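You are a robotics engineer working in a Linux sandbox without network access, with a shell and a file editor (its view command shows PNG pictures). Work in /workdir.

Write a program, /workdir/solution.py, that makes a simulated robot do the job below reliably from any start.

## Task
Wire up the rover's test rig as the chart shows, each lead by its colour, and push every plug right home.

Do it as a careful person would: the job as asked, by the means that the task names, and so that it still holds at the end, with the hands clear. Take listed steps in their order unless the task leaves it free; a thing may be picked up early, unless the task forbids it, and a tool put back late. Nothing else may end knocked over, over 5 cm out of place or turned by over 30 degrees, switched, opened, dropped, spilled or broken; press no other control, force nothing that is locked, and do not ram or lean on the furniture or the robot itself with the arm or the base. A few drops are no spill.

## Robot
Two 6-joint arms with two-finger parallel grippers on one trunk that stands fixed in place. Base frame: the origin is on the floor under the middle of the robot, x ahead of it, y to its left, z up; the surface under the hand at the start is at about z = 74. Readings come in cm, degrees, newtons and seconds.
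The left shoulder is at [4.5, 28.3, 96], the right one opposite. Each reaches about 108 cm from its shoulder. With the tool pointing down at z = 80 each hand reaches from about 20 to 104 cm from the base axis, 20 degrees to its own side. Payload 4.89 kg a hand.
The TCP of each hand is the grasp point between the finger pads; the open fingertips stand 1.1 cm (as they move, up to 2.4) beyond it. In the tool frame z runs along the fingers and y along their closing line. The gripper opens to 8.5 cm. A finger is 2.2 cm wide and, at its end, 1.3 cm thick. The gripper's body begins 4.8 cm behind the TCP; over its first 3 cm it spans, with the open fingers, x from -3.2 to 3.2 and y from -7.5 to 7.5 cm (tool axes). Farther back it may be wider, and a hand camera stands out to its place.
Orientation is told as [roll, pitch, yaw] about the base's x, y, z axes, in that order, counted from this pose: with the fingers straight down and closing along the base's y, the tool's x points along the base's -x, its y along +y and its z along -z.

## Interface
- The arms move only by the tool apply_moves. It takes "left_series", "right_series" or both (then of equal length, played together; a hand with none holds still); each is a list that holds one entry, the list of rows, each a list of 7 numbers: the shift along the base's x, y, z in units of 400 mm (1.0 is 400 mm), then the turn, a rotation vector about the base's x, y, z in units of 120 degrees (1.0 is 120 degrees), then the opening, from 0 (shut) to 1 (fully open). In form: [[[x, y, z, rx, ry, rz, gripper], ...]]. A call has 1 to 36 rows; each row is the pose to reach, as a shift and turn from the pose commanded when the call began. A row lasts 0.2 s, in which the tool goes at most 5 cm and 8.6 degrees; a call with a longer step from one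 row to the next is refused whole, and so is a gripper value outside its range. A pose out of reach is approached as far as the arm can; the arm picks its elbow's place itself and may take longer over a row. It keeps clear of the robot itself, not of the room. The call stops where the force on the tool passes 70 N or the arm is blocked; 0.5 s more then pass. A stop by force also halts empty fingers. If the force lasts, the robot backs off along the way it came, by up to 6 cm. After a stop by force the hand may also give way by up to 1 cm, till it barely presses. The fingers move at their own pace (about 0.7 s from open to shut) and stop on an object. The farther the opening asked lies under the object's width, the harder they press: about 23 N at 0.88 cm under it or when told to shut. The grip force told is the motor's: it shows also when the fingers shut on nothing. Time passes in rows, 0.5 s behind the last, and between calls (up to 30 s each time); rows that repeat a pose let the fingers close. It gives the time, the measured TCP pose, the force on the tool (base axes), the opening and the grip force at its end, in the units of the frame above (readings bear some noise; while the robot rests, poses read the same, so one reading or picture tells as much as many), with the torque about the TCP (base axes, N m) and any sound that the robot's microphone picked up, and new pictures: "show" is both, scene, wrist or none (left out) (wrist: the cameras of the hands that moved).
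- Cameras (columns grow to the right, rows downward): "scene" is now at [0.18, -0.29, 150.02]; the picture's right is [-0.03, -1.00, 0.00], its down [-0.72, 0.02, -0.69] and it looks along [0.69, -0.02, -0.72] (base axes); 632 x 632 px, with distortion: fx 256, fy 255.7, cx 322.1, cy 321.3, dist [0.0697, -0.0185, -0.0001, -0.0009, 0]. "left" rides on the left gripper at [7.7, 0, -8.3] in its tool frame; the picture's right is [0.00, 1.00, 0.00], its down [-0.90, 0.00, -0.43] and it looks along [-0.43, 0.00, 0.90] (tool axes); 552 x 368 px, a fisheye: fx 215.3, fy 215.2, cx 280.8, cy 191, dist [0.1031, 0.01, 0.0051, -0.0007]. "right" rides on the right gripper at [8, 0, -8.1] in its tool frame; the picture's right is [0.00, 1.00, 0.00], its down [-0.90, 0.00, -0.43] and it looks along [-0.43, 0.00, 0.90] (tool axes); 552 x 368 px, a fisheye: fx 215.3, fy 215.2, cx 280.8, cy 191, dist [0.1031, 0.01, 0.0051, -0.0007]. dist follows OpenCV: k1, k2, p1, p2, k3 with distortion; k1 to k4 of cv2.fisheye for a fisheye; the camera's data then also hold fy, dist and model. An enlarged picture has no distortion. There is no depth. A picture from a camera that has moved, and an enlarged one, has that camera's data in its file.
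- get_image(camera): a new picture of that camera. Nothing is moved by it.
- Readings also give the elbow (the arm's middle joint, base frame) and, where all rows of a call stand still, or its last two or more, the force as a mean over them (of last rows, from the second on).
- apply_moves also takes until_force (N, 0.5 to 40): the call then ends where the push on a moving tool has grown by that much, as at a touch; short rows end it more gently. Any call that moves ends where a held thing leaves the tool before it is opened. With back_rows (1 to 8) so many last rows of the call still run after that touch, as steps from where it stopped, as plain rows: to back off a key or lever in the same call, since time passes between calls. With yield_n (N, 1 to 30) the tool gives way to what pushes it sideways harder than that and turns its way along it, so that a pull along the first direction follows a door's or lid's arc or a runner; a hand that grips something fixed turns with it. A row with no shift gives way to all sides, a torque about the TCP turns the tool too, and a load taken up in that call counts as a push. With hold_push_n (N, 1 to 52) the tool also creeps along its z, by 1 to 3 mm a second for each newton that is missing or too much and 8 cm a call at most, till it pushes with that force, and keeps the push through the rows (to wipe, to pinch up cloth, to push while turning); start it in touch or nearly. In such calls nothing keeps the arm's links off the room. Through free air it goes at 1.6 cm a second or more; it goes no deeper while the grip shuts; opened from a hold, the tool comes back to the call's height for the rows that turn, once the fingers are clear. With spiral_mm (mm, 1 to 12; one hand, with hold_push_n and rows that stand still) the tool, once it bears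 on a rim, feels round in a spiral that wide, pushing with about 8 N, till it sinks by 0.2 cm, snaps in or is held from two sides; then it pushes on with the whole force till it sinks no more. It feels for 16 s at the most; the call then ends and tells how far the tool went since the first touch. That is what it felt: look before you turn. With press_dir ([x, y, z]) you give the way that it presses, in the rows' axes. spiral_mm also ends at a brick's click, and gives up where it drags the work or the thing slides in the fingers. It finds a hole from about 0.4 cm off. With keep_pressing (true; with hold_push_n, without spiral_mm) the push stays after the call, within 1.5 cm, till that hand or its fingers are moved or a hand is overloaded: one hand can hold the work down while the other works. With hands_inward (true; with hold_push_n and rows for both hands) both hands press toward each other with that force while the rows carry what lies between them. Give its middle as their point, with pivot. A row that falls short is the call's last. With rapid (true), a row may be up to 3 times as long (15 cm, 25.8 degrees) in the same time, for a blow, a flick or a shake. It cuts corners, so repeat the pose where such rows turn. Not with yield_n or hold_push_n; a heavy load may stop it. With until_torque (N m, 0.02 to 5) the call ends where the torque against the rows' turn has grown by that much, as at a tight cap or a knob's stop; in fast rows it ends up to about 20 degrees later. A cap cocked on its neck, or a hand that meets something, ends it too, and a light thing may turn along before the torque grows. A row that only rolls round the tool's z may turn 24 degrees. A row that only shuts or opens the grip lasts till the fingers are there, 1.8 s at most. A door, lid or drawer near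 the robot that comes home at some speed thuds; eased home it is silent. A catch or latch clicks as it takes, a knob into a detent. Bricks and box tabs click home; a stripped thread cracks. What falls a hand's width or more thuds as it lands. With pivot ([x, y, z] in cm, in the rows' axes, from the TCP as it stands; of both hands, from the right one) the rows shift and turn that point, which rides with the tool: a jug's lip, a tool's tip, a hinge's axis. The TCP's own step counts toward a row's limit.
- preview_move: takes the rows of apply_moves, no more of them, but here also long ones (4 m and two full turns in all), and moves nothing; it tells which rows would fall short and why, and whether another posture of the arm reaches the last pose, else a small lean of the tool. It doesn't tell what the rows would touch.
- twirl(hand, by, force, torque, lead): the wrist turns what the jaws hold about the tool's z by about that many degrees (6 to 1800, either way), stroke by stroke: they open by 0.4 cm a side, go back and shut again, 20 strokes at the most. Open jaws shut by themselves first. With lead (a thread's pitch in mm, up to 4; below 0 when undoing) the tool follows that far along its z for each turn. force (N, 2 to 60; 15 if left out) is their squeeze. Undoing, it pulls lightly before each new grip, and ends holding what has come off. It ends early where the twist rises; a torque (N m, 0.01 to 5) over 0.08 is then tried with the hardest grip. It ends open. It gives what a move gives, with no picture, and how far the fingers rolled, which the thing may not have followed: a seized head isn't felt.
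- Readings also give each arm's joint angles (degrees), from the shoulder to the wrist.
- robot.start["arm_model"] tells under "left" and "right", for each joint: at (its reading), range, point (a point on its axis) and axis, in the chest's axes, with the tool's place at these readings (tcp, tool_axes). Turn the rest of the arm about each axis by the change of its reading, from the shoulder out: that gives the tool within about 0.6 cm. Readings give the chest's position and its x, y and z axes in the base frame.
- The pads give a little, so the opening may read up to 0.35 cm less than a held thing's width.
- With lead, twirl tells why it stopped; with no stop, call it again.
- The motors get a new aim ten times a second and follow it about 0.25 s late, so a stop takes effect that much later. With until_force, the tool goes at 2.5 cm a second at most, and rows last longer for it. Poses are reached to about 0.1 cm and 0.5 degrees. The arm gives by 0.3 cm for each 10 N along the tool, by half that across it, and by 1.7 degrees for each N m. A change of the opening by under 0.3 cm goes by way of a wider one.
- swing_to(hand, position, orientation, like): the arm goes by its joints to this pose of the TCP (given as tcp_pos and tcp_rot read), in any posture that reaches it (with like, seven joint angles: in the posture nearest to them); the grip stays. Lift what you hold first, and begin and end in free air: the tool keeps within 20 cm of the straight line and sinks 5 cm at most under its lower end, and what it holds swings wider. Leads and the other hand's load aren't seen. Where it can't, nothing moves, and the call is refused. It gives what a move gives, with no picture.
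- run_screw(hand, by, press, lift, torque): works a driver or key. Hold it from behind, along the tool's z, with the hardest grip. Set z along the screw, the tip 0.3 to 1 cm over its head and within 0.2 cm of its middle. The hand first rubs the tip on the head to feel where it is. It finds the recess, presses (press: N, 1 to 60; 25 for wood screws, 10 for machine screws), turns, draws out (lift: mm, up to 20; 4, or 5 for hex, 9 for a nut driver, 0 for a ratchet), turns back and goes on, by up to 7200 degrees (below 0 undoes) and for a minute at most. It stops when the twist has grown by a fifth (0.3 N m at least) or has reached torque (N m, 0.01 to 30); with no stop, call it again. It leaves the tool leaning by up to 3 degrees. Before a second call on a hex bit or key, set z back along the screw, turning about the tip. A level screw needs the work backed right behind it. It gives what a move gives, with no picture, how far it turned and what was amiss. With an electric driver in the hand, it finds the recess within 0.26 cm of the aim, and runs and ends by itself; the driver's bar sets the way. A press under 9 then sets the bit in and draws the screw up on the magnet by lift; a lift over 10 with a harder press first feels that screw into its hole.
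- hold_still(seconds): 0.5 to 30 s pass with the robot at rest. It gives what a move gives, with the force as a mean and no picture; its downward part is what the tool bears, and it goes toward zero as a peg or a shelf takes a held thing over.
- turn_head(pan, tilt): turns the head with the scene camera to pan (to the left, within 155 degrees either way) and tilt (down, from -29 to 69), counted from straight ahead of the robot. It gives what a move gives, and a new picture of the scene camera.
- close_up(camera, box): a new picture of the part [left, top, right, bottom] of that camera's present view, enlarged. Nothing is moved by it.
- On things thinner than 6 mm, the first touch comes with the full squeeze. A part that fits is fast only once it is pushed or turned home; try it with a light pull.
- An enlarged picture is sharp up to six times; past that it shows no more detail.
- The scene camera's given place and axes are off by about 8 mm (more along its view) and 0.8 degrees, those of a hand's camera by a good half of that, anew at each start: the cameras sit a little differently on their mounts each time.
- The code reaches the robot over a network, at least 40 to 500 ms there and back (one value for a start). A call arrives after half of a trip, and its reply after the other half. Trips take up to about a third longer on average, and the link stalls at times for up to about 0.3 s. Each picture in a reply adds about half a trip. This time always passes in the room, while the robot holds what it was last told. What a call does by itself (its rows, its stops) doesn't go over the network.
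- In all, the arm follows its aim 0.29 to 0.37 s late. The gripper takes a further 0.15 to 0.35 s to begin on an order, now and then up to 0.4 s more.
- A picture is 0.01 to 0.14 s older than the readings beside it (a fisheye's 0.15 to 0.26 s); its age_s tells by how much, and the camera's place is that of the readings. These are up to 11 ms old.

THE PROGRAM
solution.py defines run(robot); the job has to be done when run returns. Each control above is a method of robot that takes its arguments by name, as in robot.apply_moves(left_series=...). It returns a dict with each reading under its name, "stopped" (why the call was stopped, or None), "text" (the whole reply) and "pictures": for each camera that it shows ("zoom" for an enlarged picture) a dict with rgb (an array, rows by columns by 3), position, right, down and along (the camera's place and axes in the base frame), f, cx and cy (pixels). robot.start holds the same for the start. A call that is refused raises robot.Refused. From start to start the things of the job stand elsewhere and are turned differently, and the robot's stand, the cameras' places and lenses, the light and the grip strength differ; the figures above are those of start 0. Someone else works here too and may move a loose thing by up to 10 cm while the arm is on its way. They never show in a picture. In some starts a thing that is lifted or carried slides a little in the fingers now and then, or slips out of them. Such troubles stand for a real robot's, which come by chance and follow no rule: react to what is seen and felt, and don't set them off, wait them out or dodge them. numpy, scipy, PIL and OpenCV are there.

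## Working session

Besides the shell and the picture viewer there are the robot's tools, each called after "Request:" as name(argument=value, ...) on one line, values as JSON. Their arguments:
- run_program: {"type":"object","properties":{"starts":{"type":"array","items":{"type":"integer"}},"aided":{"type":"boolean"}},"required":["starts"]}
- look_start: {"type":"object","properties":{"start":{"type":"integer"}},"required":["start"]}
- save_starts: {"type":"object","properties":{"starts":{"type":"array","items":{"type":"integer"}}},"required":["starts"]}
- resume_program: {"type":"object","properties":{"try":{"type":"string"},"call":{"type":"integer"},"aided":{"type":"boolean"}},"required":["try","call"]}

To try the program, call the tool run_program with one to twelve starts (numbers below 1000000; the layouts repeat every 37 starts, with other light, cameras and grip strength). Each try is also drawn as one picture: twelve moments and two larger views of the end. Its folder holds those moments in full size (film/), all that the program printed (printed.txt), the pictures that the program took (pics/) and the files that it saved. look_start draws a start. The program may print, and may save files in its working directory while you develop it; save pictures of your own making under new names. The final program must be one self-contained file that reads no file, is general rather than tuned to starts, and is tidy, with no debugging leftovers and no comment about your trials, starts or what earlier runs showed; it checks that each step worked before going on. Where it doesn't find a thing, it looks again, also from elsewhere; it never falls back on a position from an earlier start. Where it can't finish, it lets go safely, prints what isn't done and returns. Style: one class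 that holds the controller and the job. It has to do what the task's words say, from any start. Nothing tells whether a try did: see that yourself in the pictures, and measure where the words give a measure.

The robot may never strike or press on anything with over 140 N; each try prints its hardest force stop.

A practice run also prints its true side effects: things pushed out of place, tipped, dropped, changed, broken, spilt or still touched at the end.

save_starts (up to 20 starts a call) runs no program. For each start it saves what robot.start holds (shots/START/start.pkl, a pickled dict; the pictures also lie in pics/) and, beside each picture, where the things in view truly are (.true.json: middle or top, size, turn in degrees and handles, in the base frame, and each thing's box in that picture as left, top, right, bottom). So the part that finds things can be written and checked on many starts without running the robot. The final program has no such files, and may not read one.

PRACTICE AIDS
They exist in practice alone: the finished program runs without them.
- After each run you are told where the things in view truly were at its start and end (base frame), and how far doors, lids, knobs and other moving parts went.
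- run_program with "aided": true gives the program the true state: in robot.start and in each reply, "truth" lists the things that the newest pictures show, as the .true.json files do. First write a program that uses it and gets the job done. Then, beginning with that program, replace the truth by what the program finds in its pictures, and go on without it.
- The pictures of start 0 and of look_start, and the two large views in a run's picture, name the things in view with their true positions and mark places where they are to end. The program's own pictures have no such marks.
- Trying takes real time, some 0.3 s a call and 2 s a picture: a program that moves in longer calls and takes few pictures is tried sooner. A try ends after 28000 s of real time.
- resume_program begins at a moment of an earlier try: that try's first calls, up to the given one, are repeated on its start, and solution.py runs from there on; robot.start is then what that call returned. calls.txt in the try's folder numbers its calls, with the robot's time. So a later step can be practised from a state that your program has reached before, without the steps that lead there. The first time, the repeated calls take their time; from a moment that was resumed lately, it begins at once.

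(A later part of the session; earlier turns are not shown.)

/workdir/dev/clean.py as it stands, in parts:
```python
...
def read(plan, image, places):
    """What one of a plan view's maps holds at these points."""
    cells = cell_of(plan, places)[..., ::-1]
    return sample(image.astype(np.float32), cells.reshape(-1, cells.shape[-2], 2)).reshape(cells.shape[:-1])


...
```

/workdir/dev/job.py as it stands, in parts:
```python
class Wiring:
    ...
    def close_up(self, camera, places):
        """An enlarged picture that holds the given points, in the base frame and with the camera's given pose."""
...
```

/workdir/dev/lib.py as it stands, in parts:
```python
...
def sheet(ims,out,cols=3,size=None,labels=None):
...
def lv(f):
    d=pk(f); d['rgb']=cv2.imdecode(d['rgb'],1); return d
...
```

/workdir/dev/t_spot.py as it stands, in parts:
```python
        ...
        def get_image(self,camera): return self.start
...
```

View /workdir/dev/o.png

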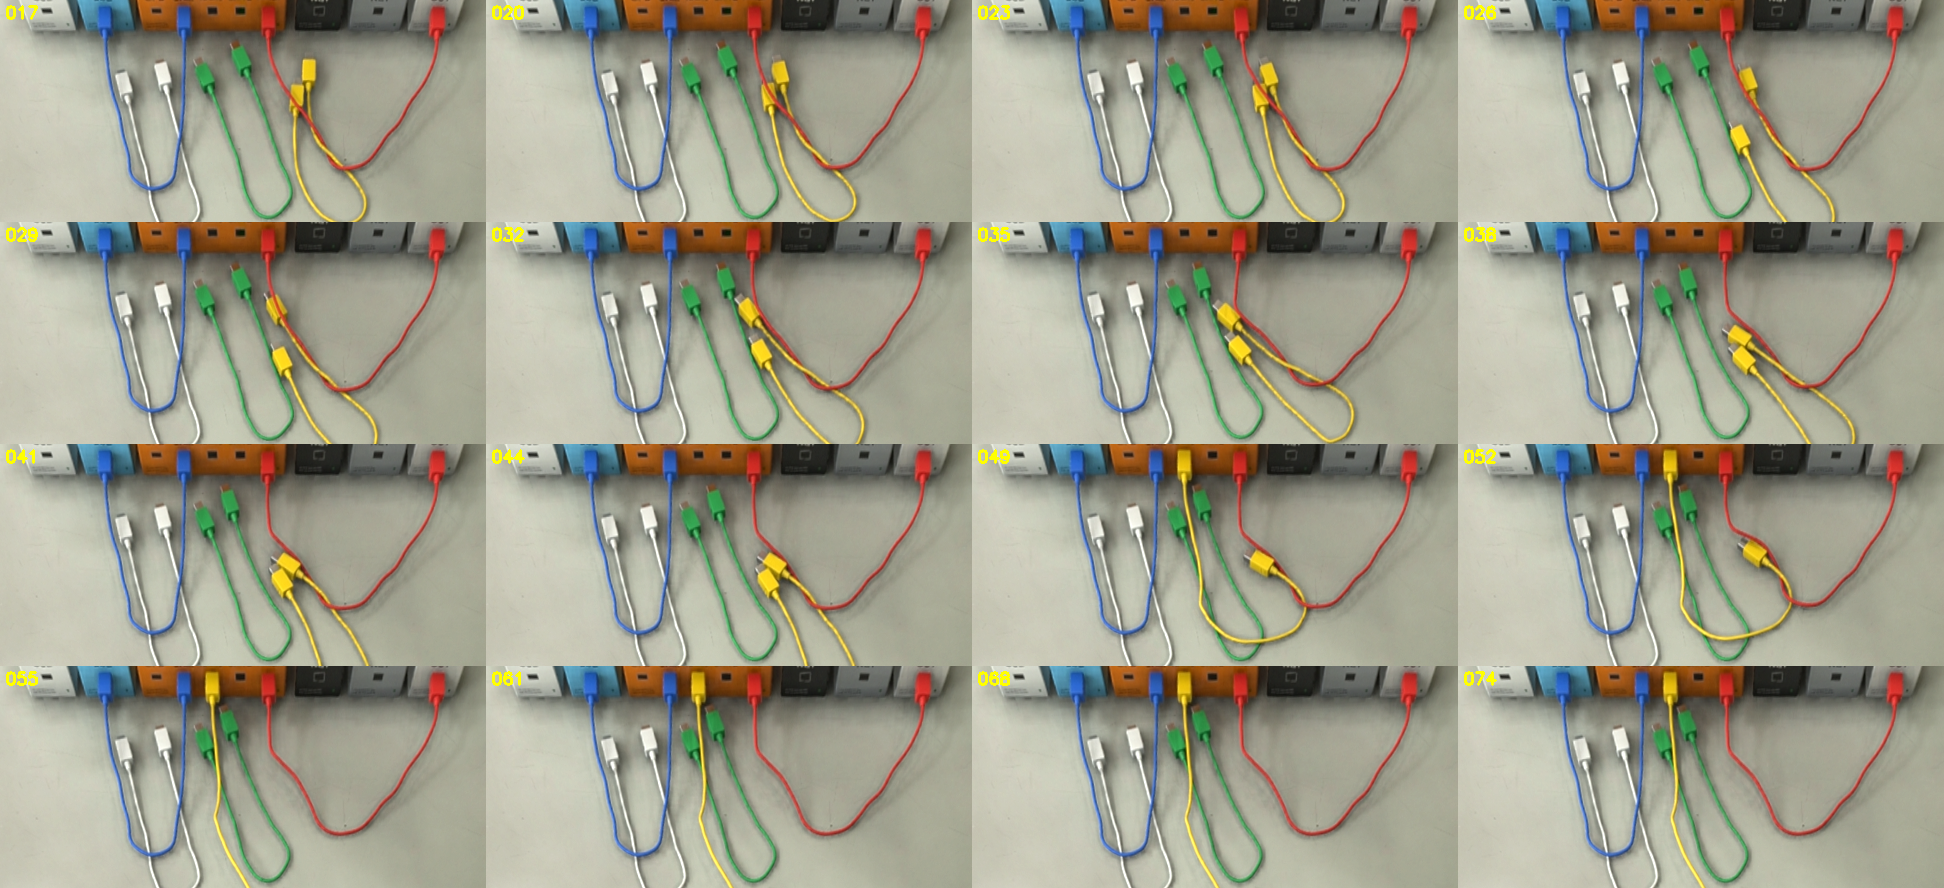

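```bash
cd /workdir/dev && sed -n '333,350p' ../runs/021_start91/calls.txt | cut -c1-260; cat tl.py | head -40; python3 - <<'E'
exec(open('/workdir/dev/tl.py').read())
ims=[lv('/workdir/runs/021_start91/%s.pkl'%n)['rgb'] for n in ('053_hover','054_tow','055_survey','057_search','058_search','061_survey')]
sheet(ims,'/workdir/dev/o.png',cols=3)
for n in ('054_tow','055_survey','061_survey'):
    v=lv('/workdir/runs/021_start91/%s.pkl'%n); print(v['rig'],[(p['colour'],p['place'].round(1),round(p['score'])) for p in v['plugs'] if p['colour']=='yellow'])
E
```

```text
333 797.8 s apply_moves
334 798.0 s close_up
335 809.0 s apply_moves
336 810.4 s apply_moves
337 811.7 s apply_moves
338 813.1 s apply_moves
339 815.7 s apply_moves
340 817.2 s apply_moves
341 821.2 s apply_moves
342 822.7 s apply_moves
343 824.3 s apply_moves
344 831.8 s apply_moves
345 835.0 s apply_moves
346 835.3 s close_up
347 839.1 s apply_moves
348 839.4 s close_up
349 842.0 s apply_moves
350 842.4 s close_up
import sys; sys.path.insert(0,'/workdir/dev')
from lib import pk,lv,files,sheet
exec(open('/workdir/dev/head.py').read()); exec(open('/workdir/dev/see.py').read())
np.set_printoptions(precision=2,suppress=True,linewidth=200)
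def old(f):
    v=lv(f); rig=v['rig']-[0,0,2.9,0]; w=from_rig(v,rig); R=turn(yaw=rig[3])
    w['plugs']=[]
    for t in v['truth'] or []:
        if t['name'].endswith(' plug'):
            c=t['name'].split()[0]; y=t['yaw']+90
            w['plugs'].append(dict(colour=c,yaw=y-rig[3],place=(np.array(t['centre'])+turn(yaw=y)[:,0]*(0.5-TIP[c]/2)-rig[:3])@R,t=t))
    w['tcp']={h:((p-rig[:3])@R,R.T@A) for h,(p,A) in v['tcp'].items()}
    return w
RGB={'white':(255,255,255),'blue':(60,110,255),'yellow':(255,230,0),'green':(0,220,60),'red':(255,40,40)}
def tintim(plan): return np.clip(sum(plan['tint'][c][...,None]*np.array(RGB[c]) for c in RGB),0,255).astype(np.uint8)
def drawplug(im,plan,p,col=(255,0,255),k=1):
    R=turn(yaw=p['yaw']); q=cell_of(plan,p['place']+np.array([[-1.5,-.9,.65],[1.5,-.9,.65],[2.3,0,.65],[1.5,.9,.65],[-1.5,.9,.65]])@R.T)
    cv2.polylines(im,[np.int32(np.round(((q[:,::-1]+.5)*k-.5)*16))],True,col,1,cv2.LINE_AA,4)
def drawfit(v,p,col=(255,0,255),gain=1.5):
    im=np.clip(v['rgb']*gain,0,255).astype(np.uint8); e=plug_edges(); A=p['axes']
    core=p['place']+e[:,:3]@A.T; n=np.cross(e[:,3:6]@A.T,core-v['position']); n*=(np.sign((n*(e[:,6:9]@A.T)).sum(-1))/np.linalg.norm(n,axis=-1))[:,None]
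    for q in project(v,core+n*e[:,9:]): cv2.circle(im,tuple(np.int32(q*16)),24,col,-1,cv2.LINE_AA,4)
    return im
[79.45  6.52 73.96  0.25] [('yellow', array([-1.5, -0. ,  2.8]), 89), ('yellow', array([-11.6, -11.6,   0.7]), 88)]
[79.45  6.52 73.96  0.25] [('yellow', array([-1.5, -0. ,  2.8]), 89), ('yellow', array([-34.8,  -7.3, -10.2]), 9)]
[79.45  6.52 73.96  0.25] [('yellow', array([-1.5, -0. ,  2.8]), 89), ('yellow', array([-34.7,  -8.5, -10.1]), 4)]
```

View /workdir/dev/o.png

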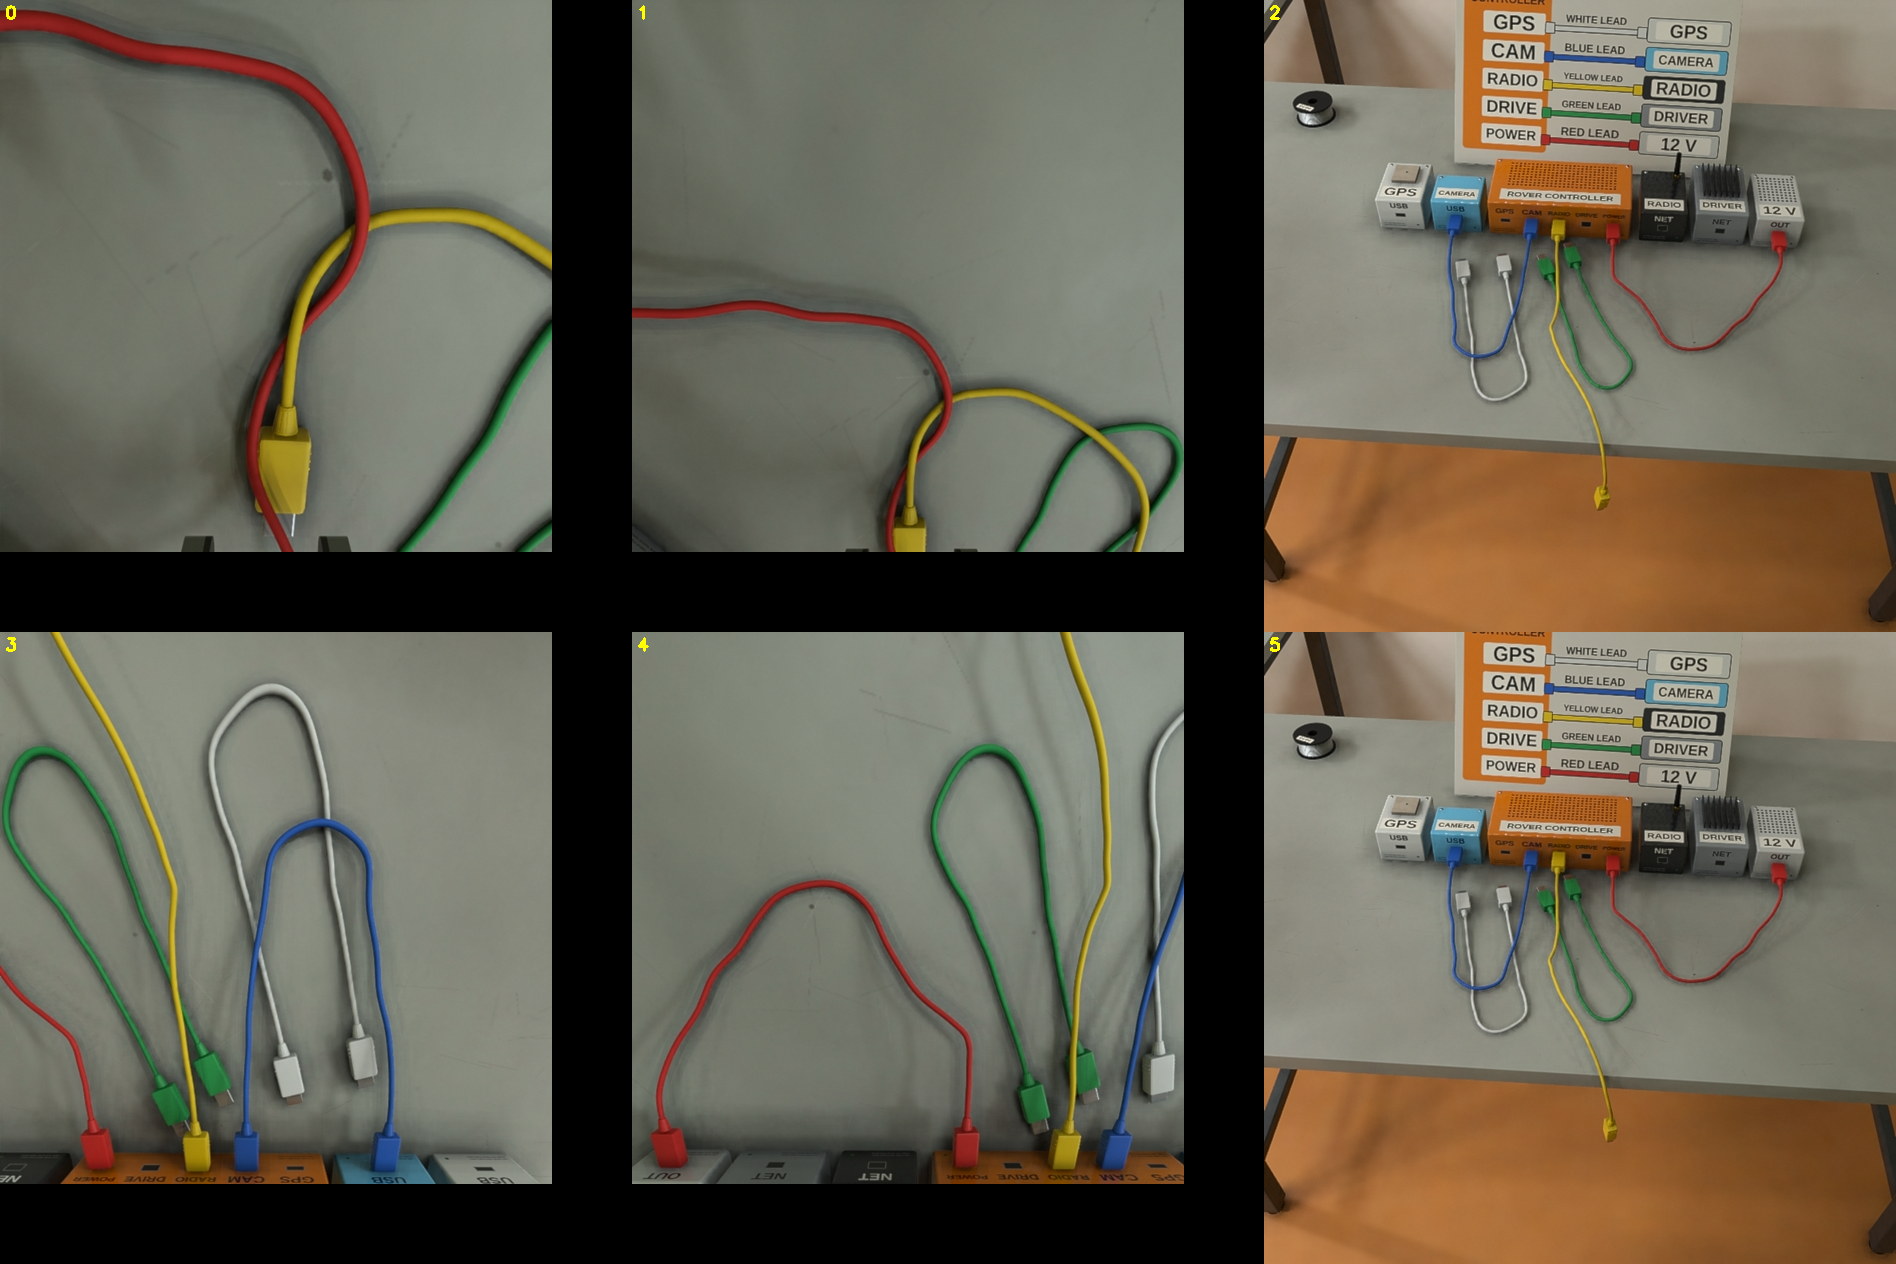

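```bash
cd /workdir && cp solution.py dev/solution_v8dbg.py && cat > solution.py <<'E'
import numpy as np
def run(robot):
    def pics(tag):
        robot.close_up(camera='scene', box=[200,250,500,550]); robot.get_image(camera='right')
    pics('a')
    g=1.4/8.5
    r=robot.apply_moves(right_series=[[[0,0,0,0,0,0,g]]]); print(r['right_tcp_pos'],r['right_finger_gap'])
    pics('b')
    for k in range(2):
        r=robot.apply_moves(right_series=[[[0,0,0.5*(i+1)/40,0,0,0,g] for i in range(15)]],until_force=3); print(r['right_tcp_pos'],r['right_contact_force'])
        pics('c')
E
ls runs | tail -3
```

```text
021_start88
021_start91
021_start93
```

Request:
resume_program(try="021_start91", call=342)

```text
start 91: the program ran to its end; ended at 826 s after 11 calls; force stops 1, the hardest at 70 N; side effects: none; picture: runs/022_start91/film.png
truly, at the start (base frame, cm): white lead middle [59.7, 13.1, 74.3]; white plug middle [71.1, 18.9, 74.6], turned -76.0 degrees; white plug middle [72.5, 13.5, 74.6], turned -76.0 degrees; blue lead middle [62.7, 33.1, 74.3]; blue plug middle [75.3, 34.7, 74.6], turned -96.0 degrees; blue plug middle [74.8, 29.1, 74.6], turned -96.0 degrees; yellow lead middle [56.1, -8.5, 74.4]; yellow plug middle [68.7, -5.6, 74.6], turned -87.0 degrees; yellow plug middle [68.7, -11.0, 74.7], turned -92.0 degrees; green lead middle [62.1, 0.0, 74.3]; green plug middle [72.5, 7.7, 74.6], turned -66.0 degrees; green plug middle [74.8, 2.6, 74.6], turned -66.0 degrees; red lead middle [60.8, -15.5, 74.4]; red plug middle [73.3, -15.5, 74.6], turned -100.0 degrees; red plug middle [72.5, -21.1, 74.6], turned -101.0 degrees
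truly, at the end (base frame, cm): white lead middle [60.2, 11.9, 74.3]; white plug middle [71.1, 18.9, 74.6], turned -76.0 degrees; white plug middle [72.7, 12.7, 74.6], turned -61.0 degrees; blue lead middle [66.0, 13.7, 75.3]; blue plug middle [77.9, 21.0, 76.8], turned -90.0 degrees; blue plug middle [77.9, 10.3, 76.8], turned -89.0 degrees; yellow lead middle [61.5, -8.5, 74.4]; yellow plug middle [70.1, -0.2, 74.6], turned -61.0 degrees; yellow plug middle [72.2, -1.2, 74.6], turned -54.0 degrees; green lead middle [61.9, -0.4, 74.3]; green plug middle [72.3, 7.6, 74.6], turned -64.0 degrees; green plug middle [74.0, 3.0, 74.6], turned -64.0 degrees; red lead middle [67.3, -12.1, 75.5]; red plug middle [77.8, -1.0, 76.8], turned -93.0 degrees; red plug middle [78.0, -24.0, 76.8], turned -90.0 degrees
[54.08, -4.74, 77.08] 1.39
[54.05, -4.8, 84.62] [0.6, 0.2, 0.7]
[53.98, -4.81, 92.14] [-0.5, -0.6, -0.1]
```

```bash
cd /workdir && cp dev/solution_v8dbg.py solution.py && cat dev/head.py dev/see.py
```

```text
from itertools import combinations, permutations

import cv2
import numpy as np
from scipy.ndimage import percentile_filter
from scipy.optimize import least_squares
from scipy.spatial.transform import Rotation

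# Lengths are in cm, angles in degrees, forces in N. The work is planned in the rig's frame: its origin lies on the
# table under the controller's middle socket, x points into the rig's face, y to the left and z up.
TABLE_Z = 74.0
SOCKET_Z = 2.9
SOCKETS = {'GPS unit': 22.5, 'CAMERA unit': 14.5, 'GPS': 7.6, 'CAM': 3.8, 'RADIO': 0.0, 'DRIVE': -3.8, 'POWER': -7.6,
           'RADIO unit': -14.5, 'DRIVER unit': -22.5, '12 V unit': -30.5}
CHART = {'white': ('GPS unit', 'GPS'), 'blue': ('CAMERA unit', 'CAM'), 'yellow': ('RADIO', 'RADIO unit'),
         'green': ('DRIVE', 'DRIVER unit'), 'red': ('POWER', '12 V unit')}
LEAD = {socket: colour for colour, pair in CHART.items() for socket in pair}
PARTNER = {one: other for pair in CHART.values() for one, other in (pair, pair[::-1])}
PAINT = {'red': (0, 18, 0.49), 'yellow': (52, 16, 0.57), 'green': (136, 35, 0.4), 'blue': (223, 20, 0.44)}
MOUTH = {'white': (1.3, 0.55), 'blue': (1.3, 0.55), 'yellow': (1.3, 0.9), 'green': (1.3, 0.9), 'red': (0.68, 0.68)}
TIP = {'white': 0.9, 'blue': 0.9, 'yellow': 1.3, 'green': 1.3, 'red': 1.0}
BODY = np.array([1.5, 0.9, 0.65])  # half the size of a plug's body
REACH = 90.3  # of a wrist from its arm's first axis, with the hand low over the table
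WRIST = 24.2  # from the TCP back to the wrist
OPEN = 2.6  # the opening that goes round a plug and fits between two seated ones
GRIPS = [(along, across, twist) for along in (-0.12, -0.5, -0.9)  # where, on a plug, and how turned the fingers may be
         for across, twist in ((0, 0), (0.2, 0), (-0.2, 0), (0, 10), (0, -10))]
SIDE = {'left': 1, 'right': -1}
AHEAD, LEFT, UP = np.eye(3)
DOWNWARD = np.diag([-1.0, 1.0, -1.0])
CORNERS = np.array([[x, y, z] for x in (-1, 1) for y in (-1, 1) for z in (-1, 1)], float)


def turn(roll=0.0, pitch=0.0, yaw=0.0):
    return Rotation.from_euler('xyz', [roll, pitch, yaw], degrees=True).as_matrix()


def ramp(value, low, high):
    return np.clip((value - low) / (high - low), 0, 1)


def points(x, y, z):
    return np.stack(np.broadcast_arrays(x, y, z), -1).astype(float)


def mouth(socket):
    return np.array([0.0, SOCKETS[socket], SOCKET_Z])


def seat(socket):
    """Where the middle of a plug's body is when the plug is home."""
    return mouth(socket) - BODY[0] * AHEAD


def tool_axes(yaw=0.0, lean=0.0):
    """A hand's axes with the fingers down, turned by a yaw and with their tips leaning ahead."""
    return turn(pitch=-lean, yaw=yaw) @ DOWNWARD


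def tips_at(place, axes, height):
    """Where the TCP is when the fingers point through a place and their tips are so high above the table."""
    tcp = height - 2.38 * axes[2, 2] + 1.1 * abs(axes[2, 0])
    return place + axes[:, 2] * (tcp - place[2]) / axes[2, 2]


def facing(yaw):
    """The yaw of a hand that grasps a thing lying at this yaw, with its camera away from the rig."""
    return yaw if abs(yaw) <= 100 else yaw - np.copysign(180, yaw)


def project(view, places):
    """The pixels at which points appear in a view."""
    local = (np.asarray(places, float) - view['position']) @ view['axes'].T
    depth = np.maximum(local[..., 2], 1e-3)
    x, y = local[..., 0] / depth, local[..., 1] / depth
    k = view.get('dist')
    if k is not None:
        r = np.hypot(x, y) + 1e-9
        if view.get('model') == 'fisheye':
            a = np.arctan(r)
            gain = a * (1 + k[0] * a**2 + k[1] * a**4 + k[2] * a**6 + k[3] * a**8) / r
        else:
            r = np.minimum(r, 2.0)
            gain = 1 + k[0] * r**2 + k[1] * r**4 + k[4] * r**6
        x, y = x * gain, y * gain
    return np.stack([x * view['f'] + view['cx'], y * view.get('fy', view['f']) + view['cy']], -1)


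def sample(image, pixels):
    pixels = np.asarray(pixels, np.float32)
    return cv2.remap(image, pixels[..., 0], pixels[..., 1], cv2.INTER_LINEAR, borderMode=cv2.BORDER_REPLICATE)


def inside(view, pixels, margin=0):
    size = np.array(view['rgb'].shape[1::-1])
    return ((pixels >= margin) & (pixels <= size - 1 - margin)).all(-1)


def remount(view, error):
    """The view with its camera shifted and turned in its own axes."""
    return dict(view, position=view['position'] + error[:3] @ view['axes'],
                axes=Rotation.from_rotvec(error[3:], degrees=True).as_matrix() @ view['axes'])


def from_rig(view, rig):
    """A base-frame view told in the frame of a rig at (x, y, z, yaw)."""
    axes = turn(yaw=rig[3])
    return dict(view, position=(view['position'] - rig[:3]) @ axes, axes=view['axes'] @ axes)


def peak(score):
    """Row and column of a map's highest value, to a fraction of a cell; None if it lies on the rim."""
    i, j = np.unravel_index(np.argmax(score), score.shape)
    if not (0 < i < score.shape[0] - 1 and 0 < j < score.shape[1] - 1):
        return None
    lines = np.array([score[i - 1:i + 2, j], score[i, j - 1:j + 2]])
    return [i, j] + 0.5 * (lines[:, 0] - lines[:, 2]) / np.minimum(lines @ [1, -2, 1], -1e-9)


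def hsv(rgb, grey):
    """Hue, saturation and brightness in a light in which the table, of the given colour, is neutral and 1 bright."""
    return cv2.split(cv2.cvtColor(((rgb + 2.0) / grey).astype(np.float32), cv2.COLOR_RGB2HSV))


def paint(hue, saturation, value, colour):
    """How surely each pixel shows a coloured lead."""
    middle, spread, half = PAINT[colour]
    return (ramp(abs((hue - middle + 180) % 360 - 180), spread, 0.65 * spread)
            * ramp(saturation, half - 0.16, half + 0.16) * ramp(value, 0.12, 0.25)).astype(np.float32)


def disc(radius):
    return cv2.getStructuringElement(cv2.MORPH_ELLIPSE, (2 * int(radius + 0.5) + 1,) * 2)


def plan_view(view, low, high, cell):
    """The table between two corners as seen from above, with maps of each lead and of its cable alone."""
    low = np.asarray(low, float)
    grid = points(np.arange(low[0], high[0], cell)[:, None], np.arange(low[1], high[1], cell), BODY[2])
    pixels = project(view, np.minimum(grid, [-0.8, np.inf, np.inf]))
    rgb = sample(view['rgb'], pixels)
    seen = np.pad((inside(view, pixels) & (grid[..., 0] < -0.8))[1:-1, 1:-1], 1)
    grey = np.median(rgb[seen] if seen.any() else rgb[0], axis=0) + 2.0
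    hue, saturation, value = hsv(rgb, grey)
    tint = {colour: paint(hue, saturation, value, colour) * seen for colour in PAINT}
    table = cv2.resize(np.where((saturation < 0.25) & (value > 0.5), value, 1).astype(np.float32), None,
                       fx=cell / 0.25, fy=cell / 0.25, interpolation=cv2.INTER_AREA)
    level = np.maximum(percentile_filter(table, 55, 25), cv2.morphologyEx(table, cv2.MORPH_OPEN, disc(6)))
    pale = ramp(saturation, 0.28, 0.16) * seen
    bright = value / cv2.resize(level, value.shape[::-1])
    tint['white'] = (pale * ramp(bright, 1.05, 1.25)).astype(np.float32)
    thin = lambda image: cv2.morphologyEx(image, cv2.MORPH_TOPHAT, disc(0.4 / cell))
    cable = {colour: thin(tint[colour]) for colour in PAINT}
    cable['white'] = (pale * ramp(bright, 0.95, 1.1) * ramp(thin(bright), 0.12, 0.28)).astype(np.float32)
    return dict(tint=tint, cable=cable, seen=seen, grid=grid, low=low, cell=cell, grey=grey, eye=view['position'])


def cell_of(plan, places):
    """Row and column at which points show in a plan view."""
    rays = np.asarray(places, float) - plan['eye']
    flat = plan['eye'] + rays * (BODY[2] - plan['eye'][2]) / rays[..., 2:]
    return (flat[..., :2] - plan['low']) / plan['cell']


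def read(plan, image, places):
    """What one of a plan view's maps holds at these points."""
    cells = cell_of(plan, places)[..., ::-1]
    return sample(image.astype(np.float32), cells.reshape(-1, cells.shape[-2], 2)).reshape(cells.shape[:-1])


def zone(along, across, height, step=0.1):
    """Points that fill a level rectangle."""
    return points(np.arange(along[0], along[1] + 0.01, step)[:, None], np.arange(across[0], across[1] + 0.01, step),
                  height).reshape(-1, 3)


def put(shape, place, yaw):
    """Points turned by a yaw and set over a place on the table."""
    return shape @ turn(yaw=yaw).T + np.asarray(place) * [1, 1, 0]


def plug_masks(plan, place, yaw, origin, size):
    """Where a level plug's body, strain relief, first piece of cable and top show in a part of a plan view."""
    angles = np.arange(12) * np.pi / 6
    ring = lambda x, r, z=0.0: points(x, r * np.cos(angles), z + r * np.sin(angles))
    body = np.vstack([CORNERS * (BODY - 0.1 * (1 - axis)) for axis in np.eye(3)])
    parts = (body, np.vstack([ring(-1.5, 0.42), ring(-2.5, 0.3)]), np.vstack([ring(-2.5, 0.19), ring(-3.6, 0.19, -0.1)]),
             body[body[:, 2] > 0])
    masks = np.zeros((4, *size), np.uint8)
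    for mask, part in zip(masks, parts):
        corners = cell_of(plan, put(part + place[2] * UP, place, yaw)) - origin
        cv2.fillConvexPoly(mask, cv2.convexHull(np.int32(np.round(corners[:, ::-1] * 16))), 1, shift=4)
    return masks


def match_plug(plan, tint, colour, around, reach, yaws):
    """The lying plug that best explains a colour's map near a place."""
    cell = plan['cell']
    pad, span = int(4.2 / cell), int(reach / cell)
    middle = cell_of(plan, around)
    patch = cv2.getRectSubPix(tint, (2 * (pad + span) + 1,) * 2, tuple(middle[::-1]))
    best = dict(score=-np.inf)
    for yaw in yaws:
        masks = plug_masks(plan, around, yaw, middle - pad, (2 * pad + 1,) * 2)
        body, whole = masks[3 if colour == 'white' else 0], masks.max(0)  # white sides are as dull as the table
        tail, ring = whole - masks[0], cv2.dilate(masks[:2].max(0), disc(0.4 / cell)) * (1 - whole)
        kernel = 0.75 * body / body.sum() + 0.25 * tail / max(tail.sum(), 1) - 0.7 * ring / ring.sum()
        score = cv2.matchTemplate(patch, kernel.astype(np.float32), cv2.TM_CCORR)
        if score.max() > best['score']:
            top = np.array(np.unravel_index(np.argmax(score), score.shape))
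            best = dict(score=float(score.max()), colour=colour, yaw=(yaw + 180.0) % 360 - 180,
                        place=around + points(*(top - span) * cell, 0))
    return best


def foreign(plan, colour):
    """Where a plan view shows leads of any other colour."""
    return np.max([tint for other, tint in plan['tint'].items() if other != colour], axis=0)


def find_plugs(plan, colour, seated):
    """The plugs of one colour in a plan view, but for those in the given sockets, the surest first."""
    tint, tried, found = plan['tint'][colour], np.ones(plan['seen'].shape, np.uint8), []
    for socket in seated.intersection(CHART[colour]):
        tint = tint * (1 - cv2.dilate(plug_masks(plan, seat(socket), 0, 0, tint.shape)[:2].max(0), disc(0.2 / plan['cell'])))
    hidden = cv2.dilate(foreign(plan, colour), disc(0.12 / plan['cell']))
    tint = np.maximum(tint, np.minimum(cv2.morphologyEx(tint, cv2.MORPH_CLOSE, disc(0.6 / plan['cell'])), 0.8 * hidden))
    while len(found) < 2 and np.count_nonzero(tried == 0) * plan['cell']**2 < 25:
        blobs = cv2.blur(tint, (int(1.7 / plan['cell']) | 1,) * 2) * tried
        i, j = np.unravel_index(np.argmax(blobs), blobs.shape)
        if blobs[i, j] < 0.4:
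            break
        cv2.circle(tried, (int(j), int(i)), int(1.1 / plan['cell']), 0, -1)
        plug = match_plug(plan, tint, colour, plan['grid'][i, j], 1.3, range(0, 360, 12))
        plug = match_plug(plan, tint, colour, plug['place'], 0.4, plug['yaw'] + np.arange(-9, 10, 3))
        if plug['score'] > 0.42:
            found.append(plug)
            tint *= 1 - plug_masks(plan, plug['place'], plug['yaw'], 0, tint.shape).max(0)
    return sorted(found, key=lambda plug: -plug['score'])


def plug_edges():
    """Points on a plug's outline as seen from behind and above: core point, direction, outward side and radius."""
    r = 0.13
    x, y, z = BODY - r
    edges = [[x, v, z, *LEFT, 1, 0, 1, r] for v in np.linspace(-0.7, 0.7, 12)]
    for side in (-1, 1):
        edges += [[u, side * y, z, *AHEAD, 0, side, 0, r] for u in np.linspace(-1.3, 1.3, 7)]
        edges += [[-x, side * y, w, *UP, 0, side, 0, r] for w in np.linspace(-0.45, 0.45, 4)]
        edges += [[-x, side * v, -z, *LEFT, -1, 0, -1, r] for v in np.linspace(0.5, 0.75, 5)]
        edges += [[-1.5 - u, 0, 0, *AHEAD, 0, side, 0, 0.42 - 0.12 * u] for u in np.linspace(0.45, 0.95, 5)]
        edges += [[-2.5, side * v, -np.sqrt(0.09 - v * v), *LEFT, -1, 0, -1, 0] for v in (0.23, 0.25)]
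    return np.array(edges, float)


def edge_image(view, colour, grey):
    """Each pixel's brightness and how surely it has a lead's colour."""
    rgb = cv2.GaussianBlur(view['rgb'].astype(np.float32), (0, 0), 1.0)
    hue, saturation, value = hsv(rgb, grey)
    own = ramp(saturation, 0.45, 0.25) if colour == 'white' else paint(hue, saturation, value, colour)
    return np.dstack([np.log(rgb @ [0.3, 0.55, 0.15] + 4), own]).astype(np.float32)


def outline_fit(view, image, colour, places, axes):
    """For many poses of a plug, how much of its outline lies on edges of the picture."""
    edges = plug_edges()
    core, along, outward = (edges[:, k:k + 3] @ axes.transpose(0, 2, 1) for k in (0, 3, 6))
    core = core + places[:, None]
    normal = np.cross(along, core - view['position'])
    normal *= (np.sign((normal * outward).sum(-1)) / np.linalg.norm(normal, axis=-1))[..., None]
    rim = project(view, core + normal * edges[:, 9:])
    slope = project(view, core + normal * (edges[:, 9:] + 0.1)) - rim
    deep, within, without, far = (sample(image, rim + share * slope) for share in (-1, -0.25, 0.25, 1))
    step = np.tanh(abs(within - without)[..., 0] / 0.16)
    contrast = step if colour == 'white' else (deep - far)[..., 1]
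    return (deep[..., 1] * (0.6 * step + 0.4 * contrast)).mean(1)


def fit_plug(view, colour, grey, place, axes, spread, pivot=0.0):
    """Refine a plug's pose on a picture. spread tells how far it may be off: along its own axes, then about them,
    turning round a pivot so far ahead of its middle."""
    image = edge_image(view, colour, grey)
    random = np.random.default_rng(0)
    free = np.array(spread) > 0
    count = 60 * 2**free.sum()
    pool = np.vstack([np.zeros(6), random.normal(size=(5 * count, 6)) * random.uniform(0.15, 1.2, (5 * count, 1))])
    for scale in (0.3, 0.2, 0.12, 0.07, 0.04, 0.02, 0):
        change = pool * spread
        turned = axes @ Rotation.from_rotvec(change[:, 3:], degrees=True).as_matrix()
        places = place + change[:, :3] @ axes.T + pivot * (axes[:, 0] - turned[:, :, 0])
        fit = outline_fit(view, image, colour, places, turned)
        order = np.argsort(0.03 * np.log1p(4 * (pool[:, free]**2).sum(1)) - fit)
        best = pool[order[:1 + int(0.1 * count * scale)]]
        pool = np.vstack([best, best[random.integers(len(best), size=count)] + scale * random.normal(size=(count, 6))])
    return dict(place=places[order[0]], axes=turned[order[0]], change=change[order[0]], fit=float(fit[order[0]]))


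def socket_response(view, socket, reach, cell):
    """How well a socket's outline fits at each place of the face around the expected one."""
    half = np.array(MOUTH[LEAD[socket]]) / 2
    pad, span = int(0.85 / cell), int(reach / cell)
    u, v = np.meshgrid(*[np.arange(-pad, pad + 1) * cell] * 2)
    depth = np.hypot(u, v) - half[0] if half[0] == half[1] else np.maximum(abs(u) - half[0], abs(v) - half[1])
    kernel = depth * np.exp(-0.5 * (depth / max(0.04, 1.2 * cell))**2)
    kernel /= np.where(kernel > 0, kernel[kernel > 0].sum(), -kernel[kernel < 0].sum())
    steps = np.arange(-pad - span, pad + span + 1) * cell
    pixels = project(view, mouth(socket) + points(0, steps, steps[:, None]))
    face = np.log(sample(view['rgb'], pixels).astype(np.float32) @ np.float32([0.3, 0.55, 0.15]) + 8)
    return cv2.matchTemplate(face, kernel.astype(np.float32), cv2.TM_CCORR)


def find_socket(view, socket, reach, least=0.25):
    """Where a view shows an empty socket's middle, or None."""
    cell = 0.02
    score = socket_response(view, socket, reach, cell)
    top = peak(score)
    if top is None or score.max() < least:
        return None
    up, along = (top - len(score) // 2) * cell
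    return mouth(socket) + [0, along, up]


def find_sockets(view, reach, least):
    """The pixels of the sockets in a view whose camera may be off by so much."""
    shown = [socket for socket in SOCKETS if inside(view, project(view, mouth(socket)), 25)]
    if not shown:
        return {}
    middle = np.mean([mouth(socket) for socket in shown], axis=0)
    cell, best = 0.06, (0.0, view)
    for yaw in np.arange(-4.5, 4.6, 1.5) if reach > 1.5 else [0]:
        for depth in np.arange(-reach, reach + 0.1, 0.4):
            moved = from_rig(view, np.r_[middle - turn(yaw=yaw) @ middle - depth * AHEAD, yaw])
            score = cv2.blur(sum(np.clip(cv2.dilate(socket_response(moved, socket, reach, cell), np.ones((3, 3))), 0, 0.6)
                                 for socket in shown), (3, 3))
            if score.max() > best[0]:
                up, along = (np.array(np.unravel_index(np.argmax(score), score.shape)) - len(score) // 2) * cell
                best = (score.max(), dict(moved, position=moved['position'] - [0, along, up]))
    found = {socket: find_socket(best[1], socket, 0.3, least) for socket in shown}
    return {socket: project(best[1], place) for socket, place in found.items() if place is not None}


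def spot_rig(view):
    """The rig's rough pose (x, y, z, yaw) from its orange controller and azure camera unit, or None."""
    cell, best = 0.5, (1.5, None)

    def mean(image, x0, x1, y0, y1):
        blurred = cv2.blur(image.astype(np.float32), (int((y1 - y0) / cell), int((x1 - x0) / cell)))
        return np.roll(blurred, (-round((x0 + x1) / 2 / cell), -round((y0 + y1) / 2 / cell)), (0, 1))

    for yaw in range(-24, 25, 3):
        grid = points(np.arange(50, 125, cell)[:, None], np.arange(-60, 60, cell), TABLE_Z) @ turn(yaw=yaw).T
        r, g, b = np.moveaxis(sample(view['rgb'], project(view, grid)).astype(np.float32) + 6, -1, 0)
        orange = ramp(np.log(r / b), 0.6, 1.0) * (r > 1.25 * g) * (g > 1.15 * b)
        azure = ramp(np.log(b / r), 0.1, 0.35)
        score = (mean(orange, 0, 2, -10, 10) + mean(orange, 0, 7, -10, 10) - mean(orange, -2, 0, -10, 10)
                 - mean(orange, 0, 4, -13, -10) - mean(orange, 0, 4, 10, 13) + mean(azure, 0, 5, 11.5, 17.5))
        if score.max() > best[0]:
            best = (score.max(), np.r_[grid[np.unravel_index(np.argmax(score), score.shape)], yaw])
    return best[1]


def around(plan, plug, maps):
    """Maps of the leads in a plan view, with a loose plug itself taken out."""
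    body = cv2.dilate(plug_masks(plan, plug['place'], plug['yaw'], 0, plan['seen'].shape).max(0), disc(0.2 / plan['cell']))
    return {colour: image * (1 - body) if colour == plug['colour'] else image for colour, image in plan[maps].items()}


def cables_at(plan, plug):
    """For each lead, how many cm of its cable lie on a plug, and how many where the fingers come down."""
    area = lambda image, shape: read(plan, image, put(shape, plug['place'], plug['yaw'])).sum() * 0.01 / 0.38
    top, side = zone((-1.3, 1.3), (-0.7, 0.7), 1.35), zone((-1.4, 3.6), (1.1, 3.2), 1.2)
    return {colour: np.array([area(cable, top), area(cable, side) + area(cable, side * [1, -1, 1])])
            for colour, cable in around(plan, plug, 'cable').items()}


def way_in(plan, plug, solids):
    """The nearest place, in a plug's own axes, where shut fingers can come down to its top without meeting a lead."""
    leads = [*around(plan, plug, 'cable').values(), *(around(plan, plug, 'tint')[colour] for colour in PAINT)]
    offsets = zone((-1.5, 2.5), (-3, 3), 0, 0.25)
    fingers = put(offsets[:, None] + zone((-1.4, 1.4), (-1.6, 1.6), 1.7), plug['place'], plug['yaw'])
    cost = (read(plan, np.max(leads, axis=0), fingers).mean(1) + 0.008 * np.linalg.norm(offsets, axis=1)
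            + 0.008 * np.maximum(-offsets[:, 0], 0))
    cost += [slack(place, plug['yaw'], 0, solids) < 0 for place in put(offsets, plug['place'], plug['yaw'])]
    return offsets[np.argmin(cost)]


def trace_cable(plan, plug):
    """Points half a cm apart along a loose plug's cable, each with the yaw that leads back to the plug."""
    own, hidden = plan['tint'][plug['colour']], foreign(plan, plug['colour'])
    image = np.maximum(cv2.blur(own, (int(0.3 / plan['cell']) | 1,) * 2), 0.4 * hidden)
    courses = [(-swing / 180, [(put(np.array([-2.5, 0, 0.65]), plug['place'], plug['yaw'] + swing), plug['yaw'] + swing)])
               for swing in (0, 180)]
    bends = np.arange(-18, 19, 3)
    for step in range(34):
        longer = []
        for score, course in courses:
            place, yaw = course[-1]
            angles = np.radians(yaw + bends)
            ends = points(place[0] - 0.5 * np.cos(angles), place[1] - 0.5 * np.sin(angles), max(0.2, 0.6 - 0.05 * step))
            gains = read(plan, image, ends) - (bends / 30)**2
            longer += [(score + gain, course + [(end, yaw + bend)]) for gain, end, bend in zip(gains, ends, bends)]
        distinct = {(*np.round(course[-1][0] / 0.2), course[-1][1] // 9): (score, course)
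                    for score, course in sorted(longer, key=lambda entry: entry[0])}
        courses = sorted(distinct.values(), key=lambda entry: -entry[0])[:150]
    return [(place, (yaw + 180) % 360 - 180) for place, yaw in courses[0][1]]


def distance(plug, other):
    return np.linalg.norm(plug['place'] - other['place'])


def slack(place, yaw, gap, solids):
    """How far fingers that come down round a place, with this yaw and opening, stay from the rig and from solid points."""
    local = abs((solids - place) @ turn(yaw=yaw))
    from_rig_face = -place[0] - abs(turn(yaw=yaw)[0, :2]) @ [1.6, 3.1 + gap / 2]
    return np.maximum(local[:, 0] - 1.1, local[:, 1] - 1.3 - gap / 2).min(initial=from_rig_face)


def crowding(socket, plug):
    """How much a plug in this socket threatens to hem in a loose plug, which may yet be dragged a few cm."""
    x, y, _ = plug['place']
    closely_set = abs(SOCKETS[socket]) < 10
    return (1 + closely_set) * ramp(x, -16, -8) * np.exp(-((y - SOCKETS[socket]) / 4.5)**2)


def covering(socket, plug):
    """How likely the cable from this socket, with both of its ends plugged in, is to run over a loose plug."""
    back = np.arange(4, 19, 0.5)
    drift = (SOCKETS[PARTNER[socket]] - SOCKETS[socket]) * np.interp(back, [5, 10, 16, 19], [0, 0.08, 0.27, 0.5])
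    local = abs((points(-back, SOCKETS[socket] + drift, 0) - plug['place']) @ turn(yaw=plug['yaw']))
    clear = np.maximum(local[:, 0] - 1.8, local[:, 1] - 2.0)
    return np.max(0.5 - 0.5 * np.tanh(clear / np.interp(back, [6, 10, 16], [0.6, 1.2, 3])))
```

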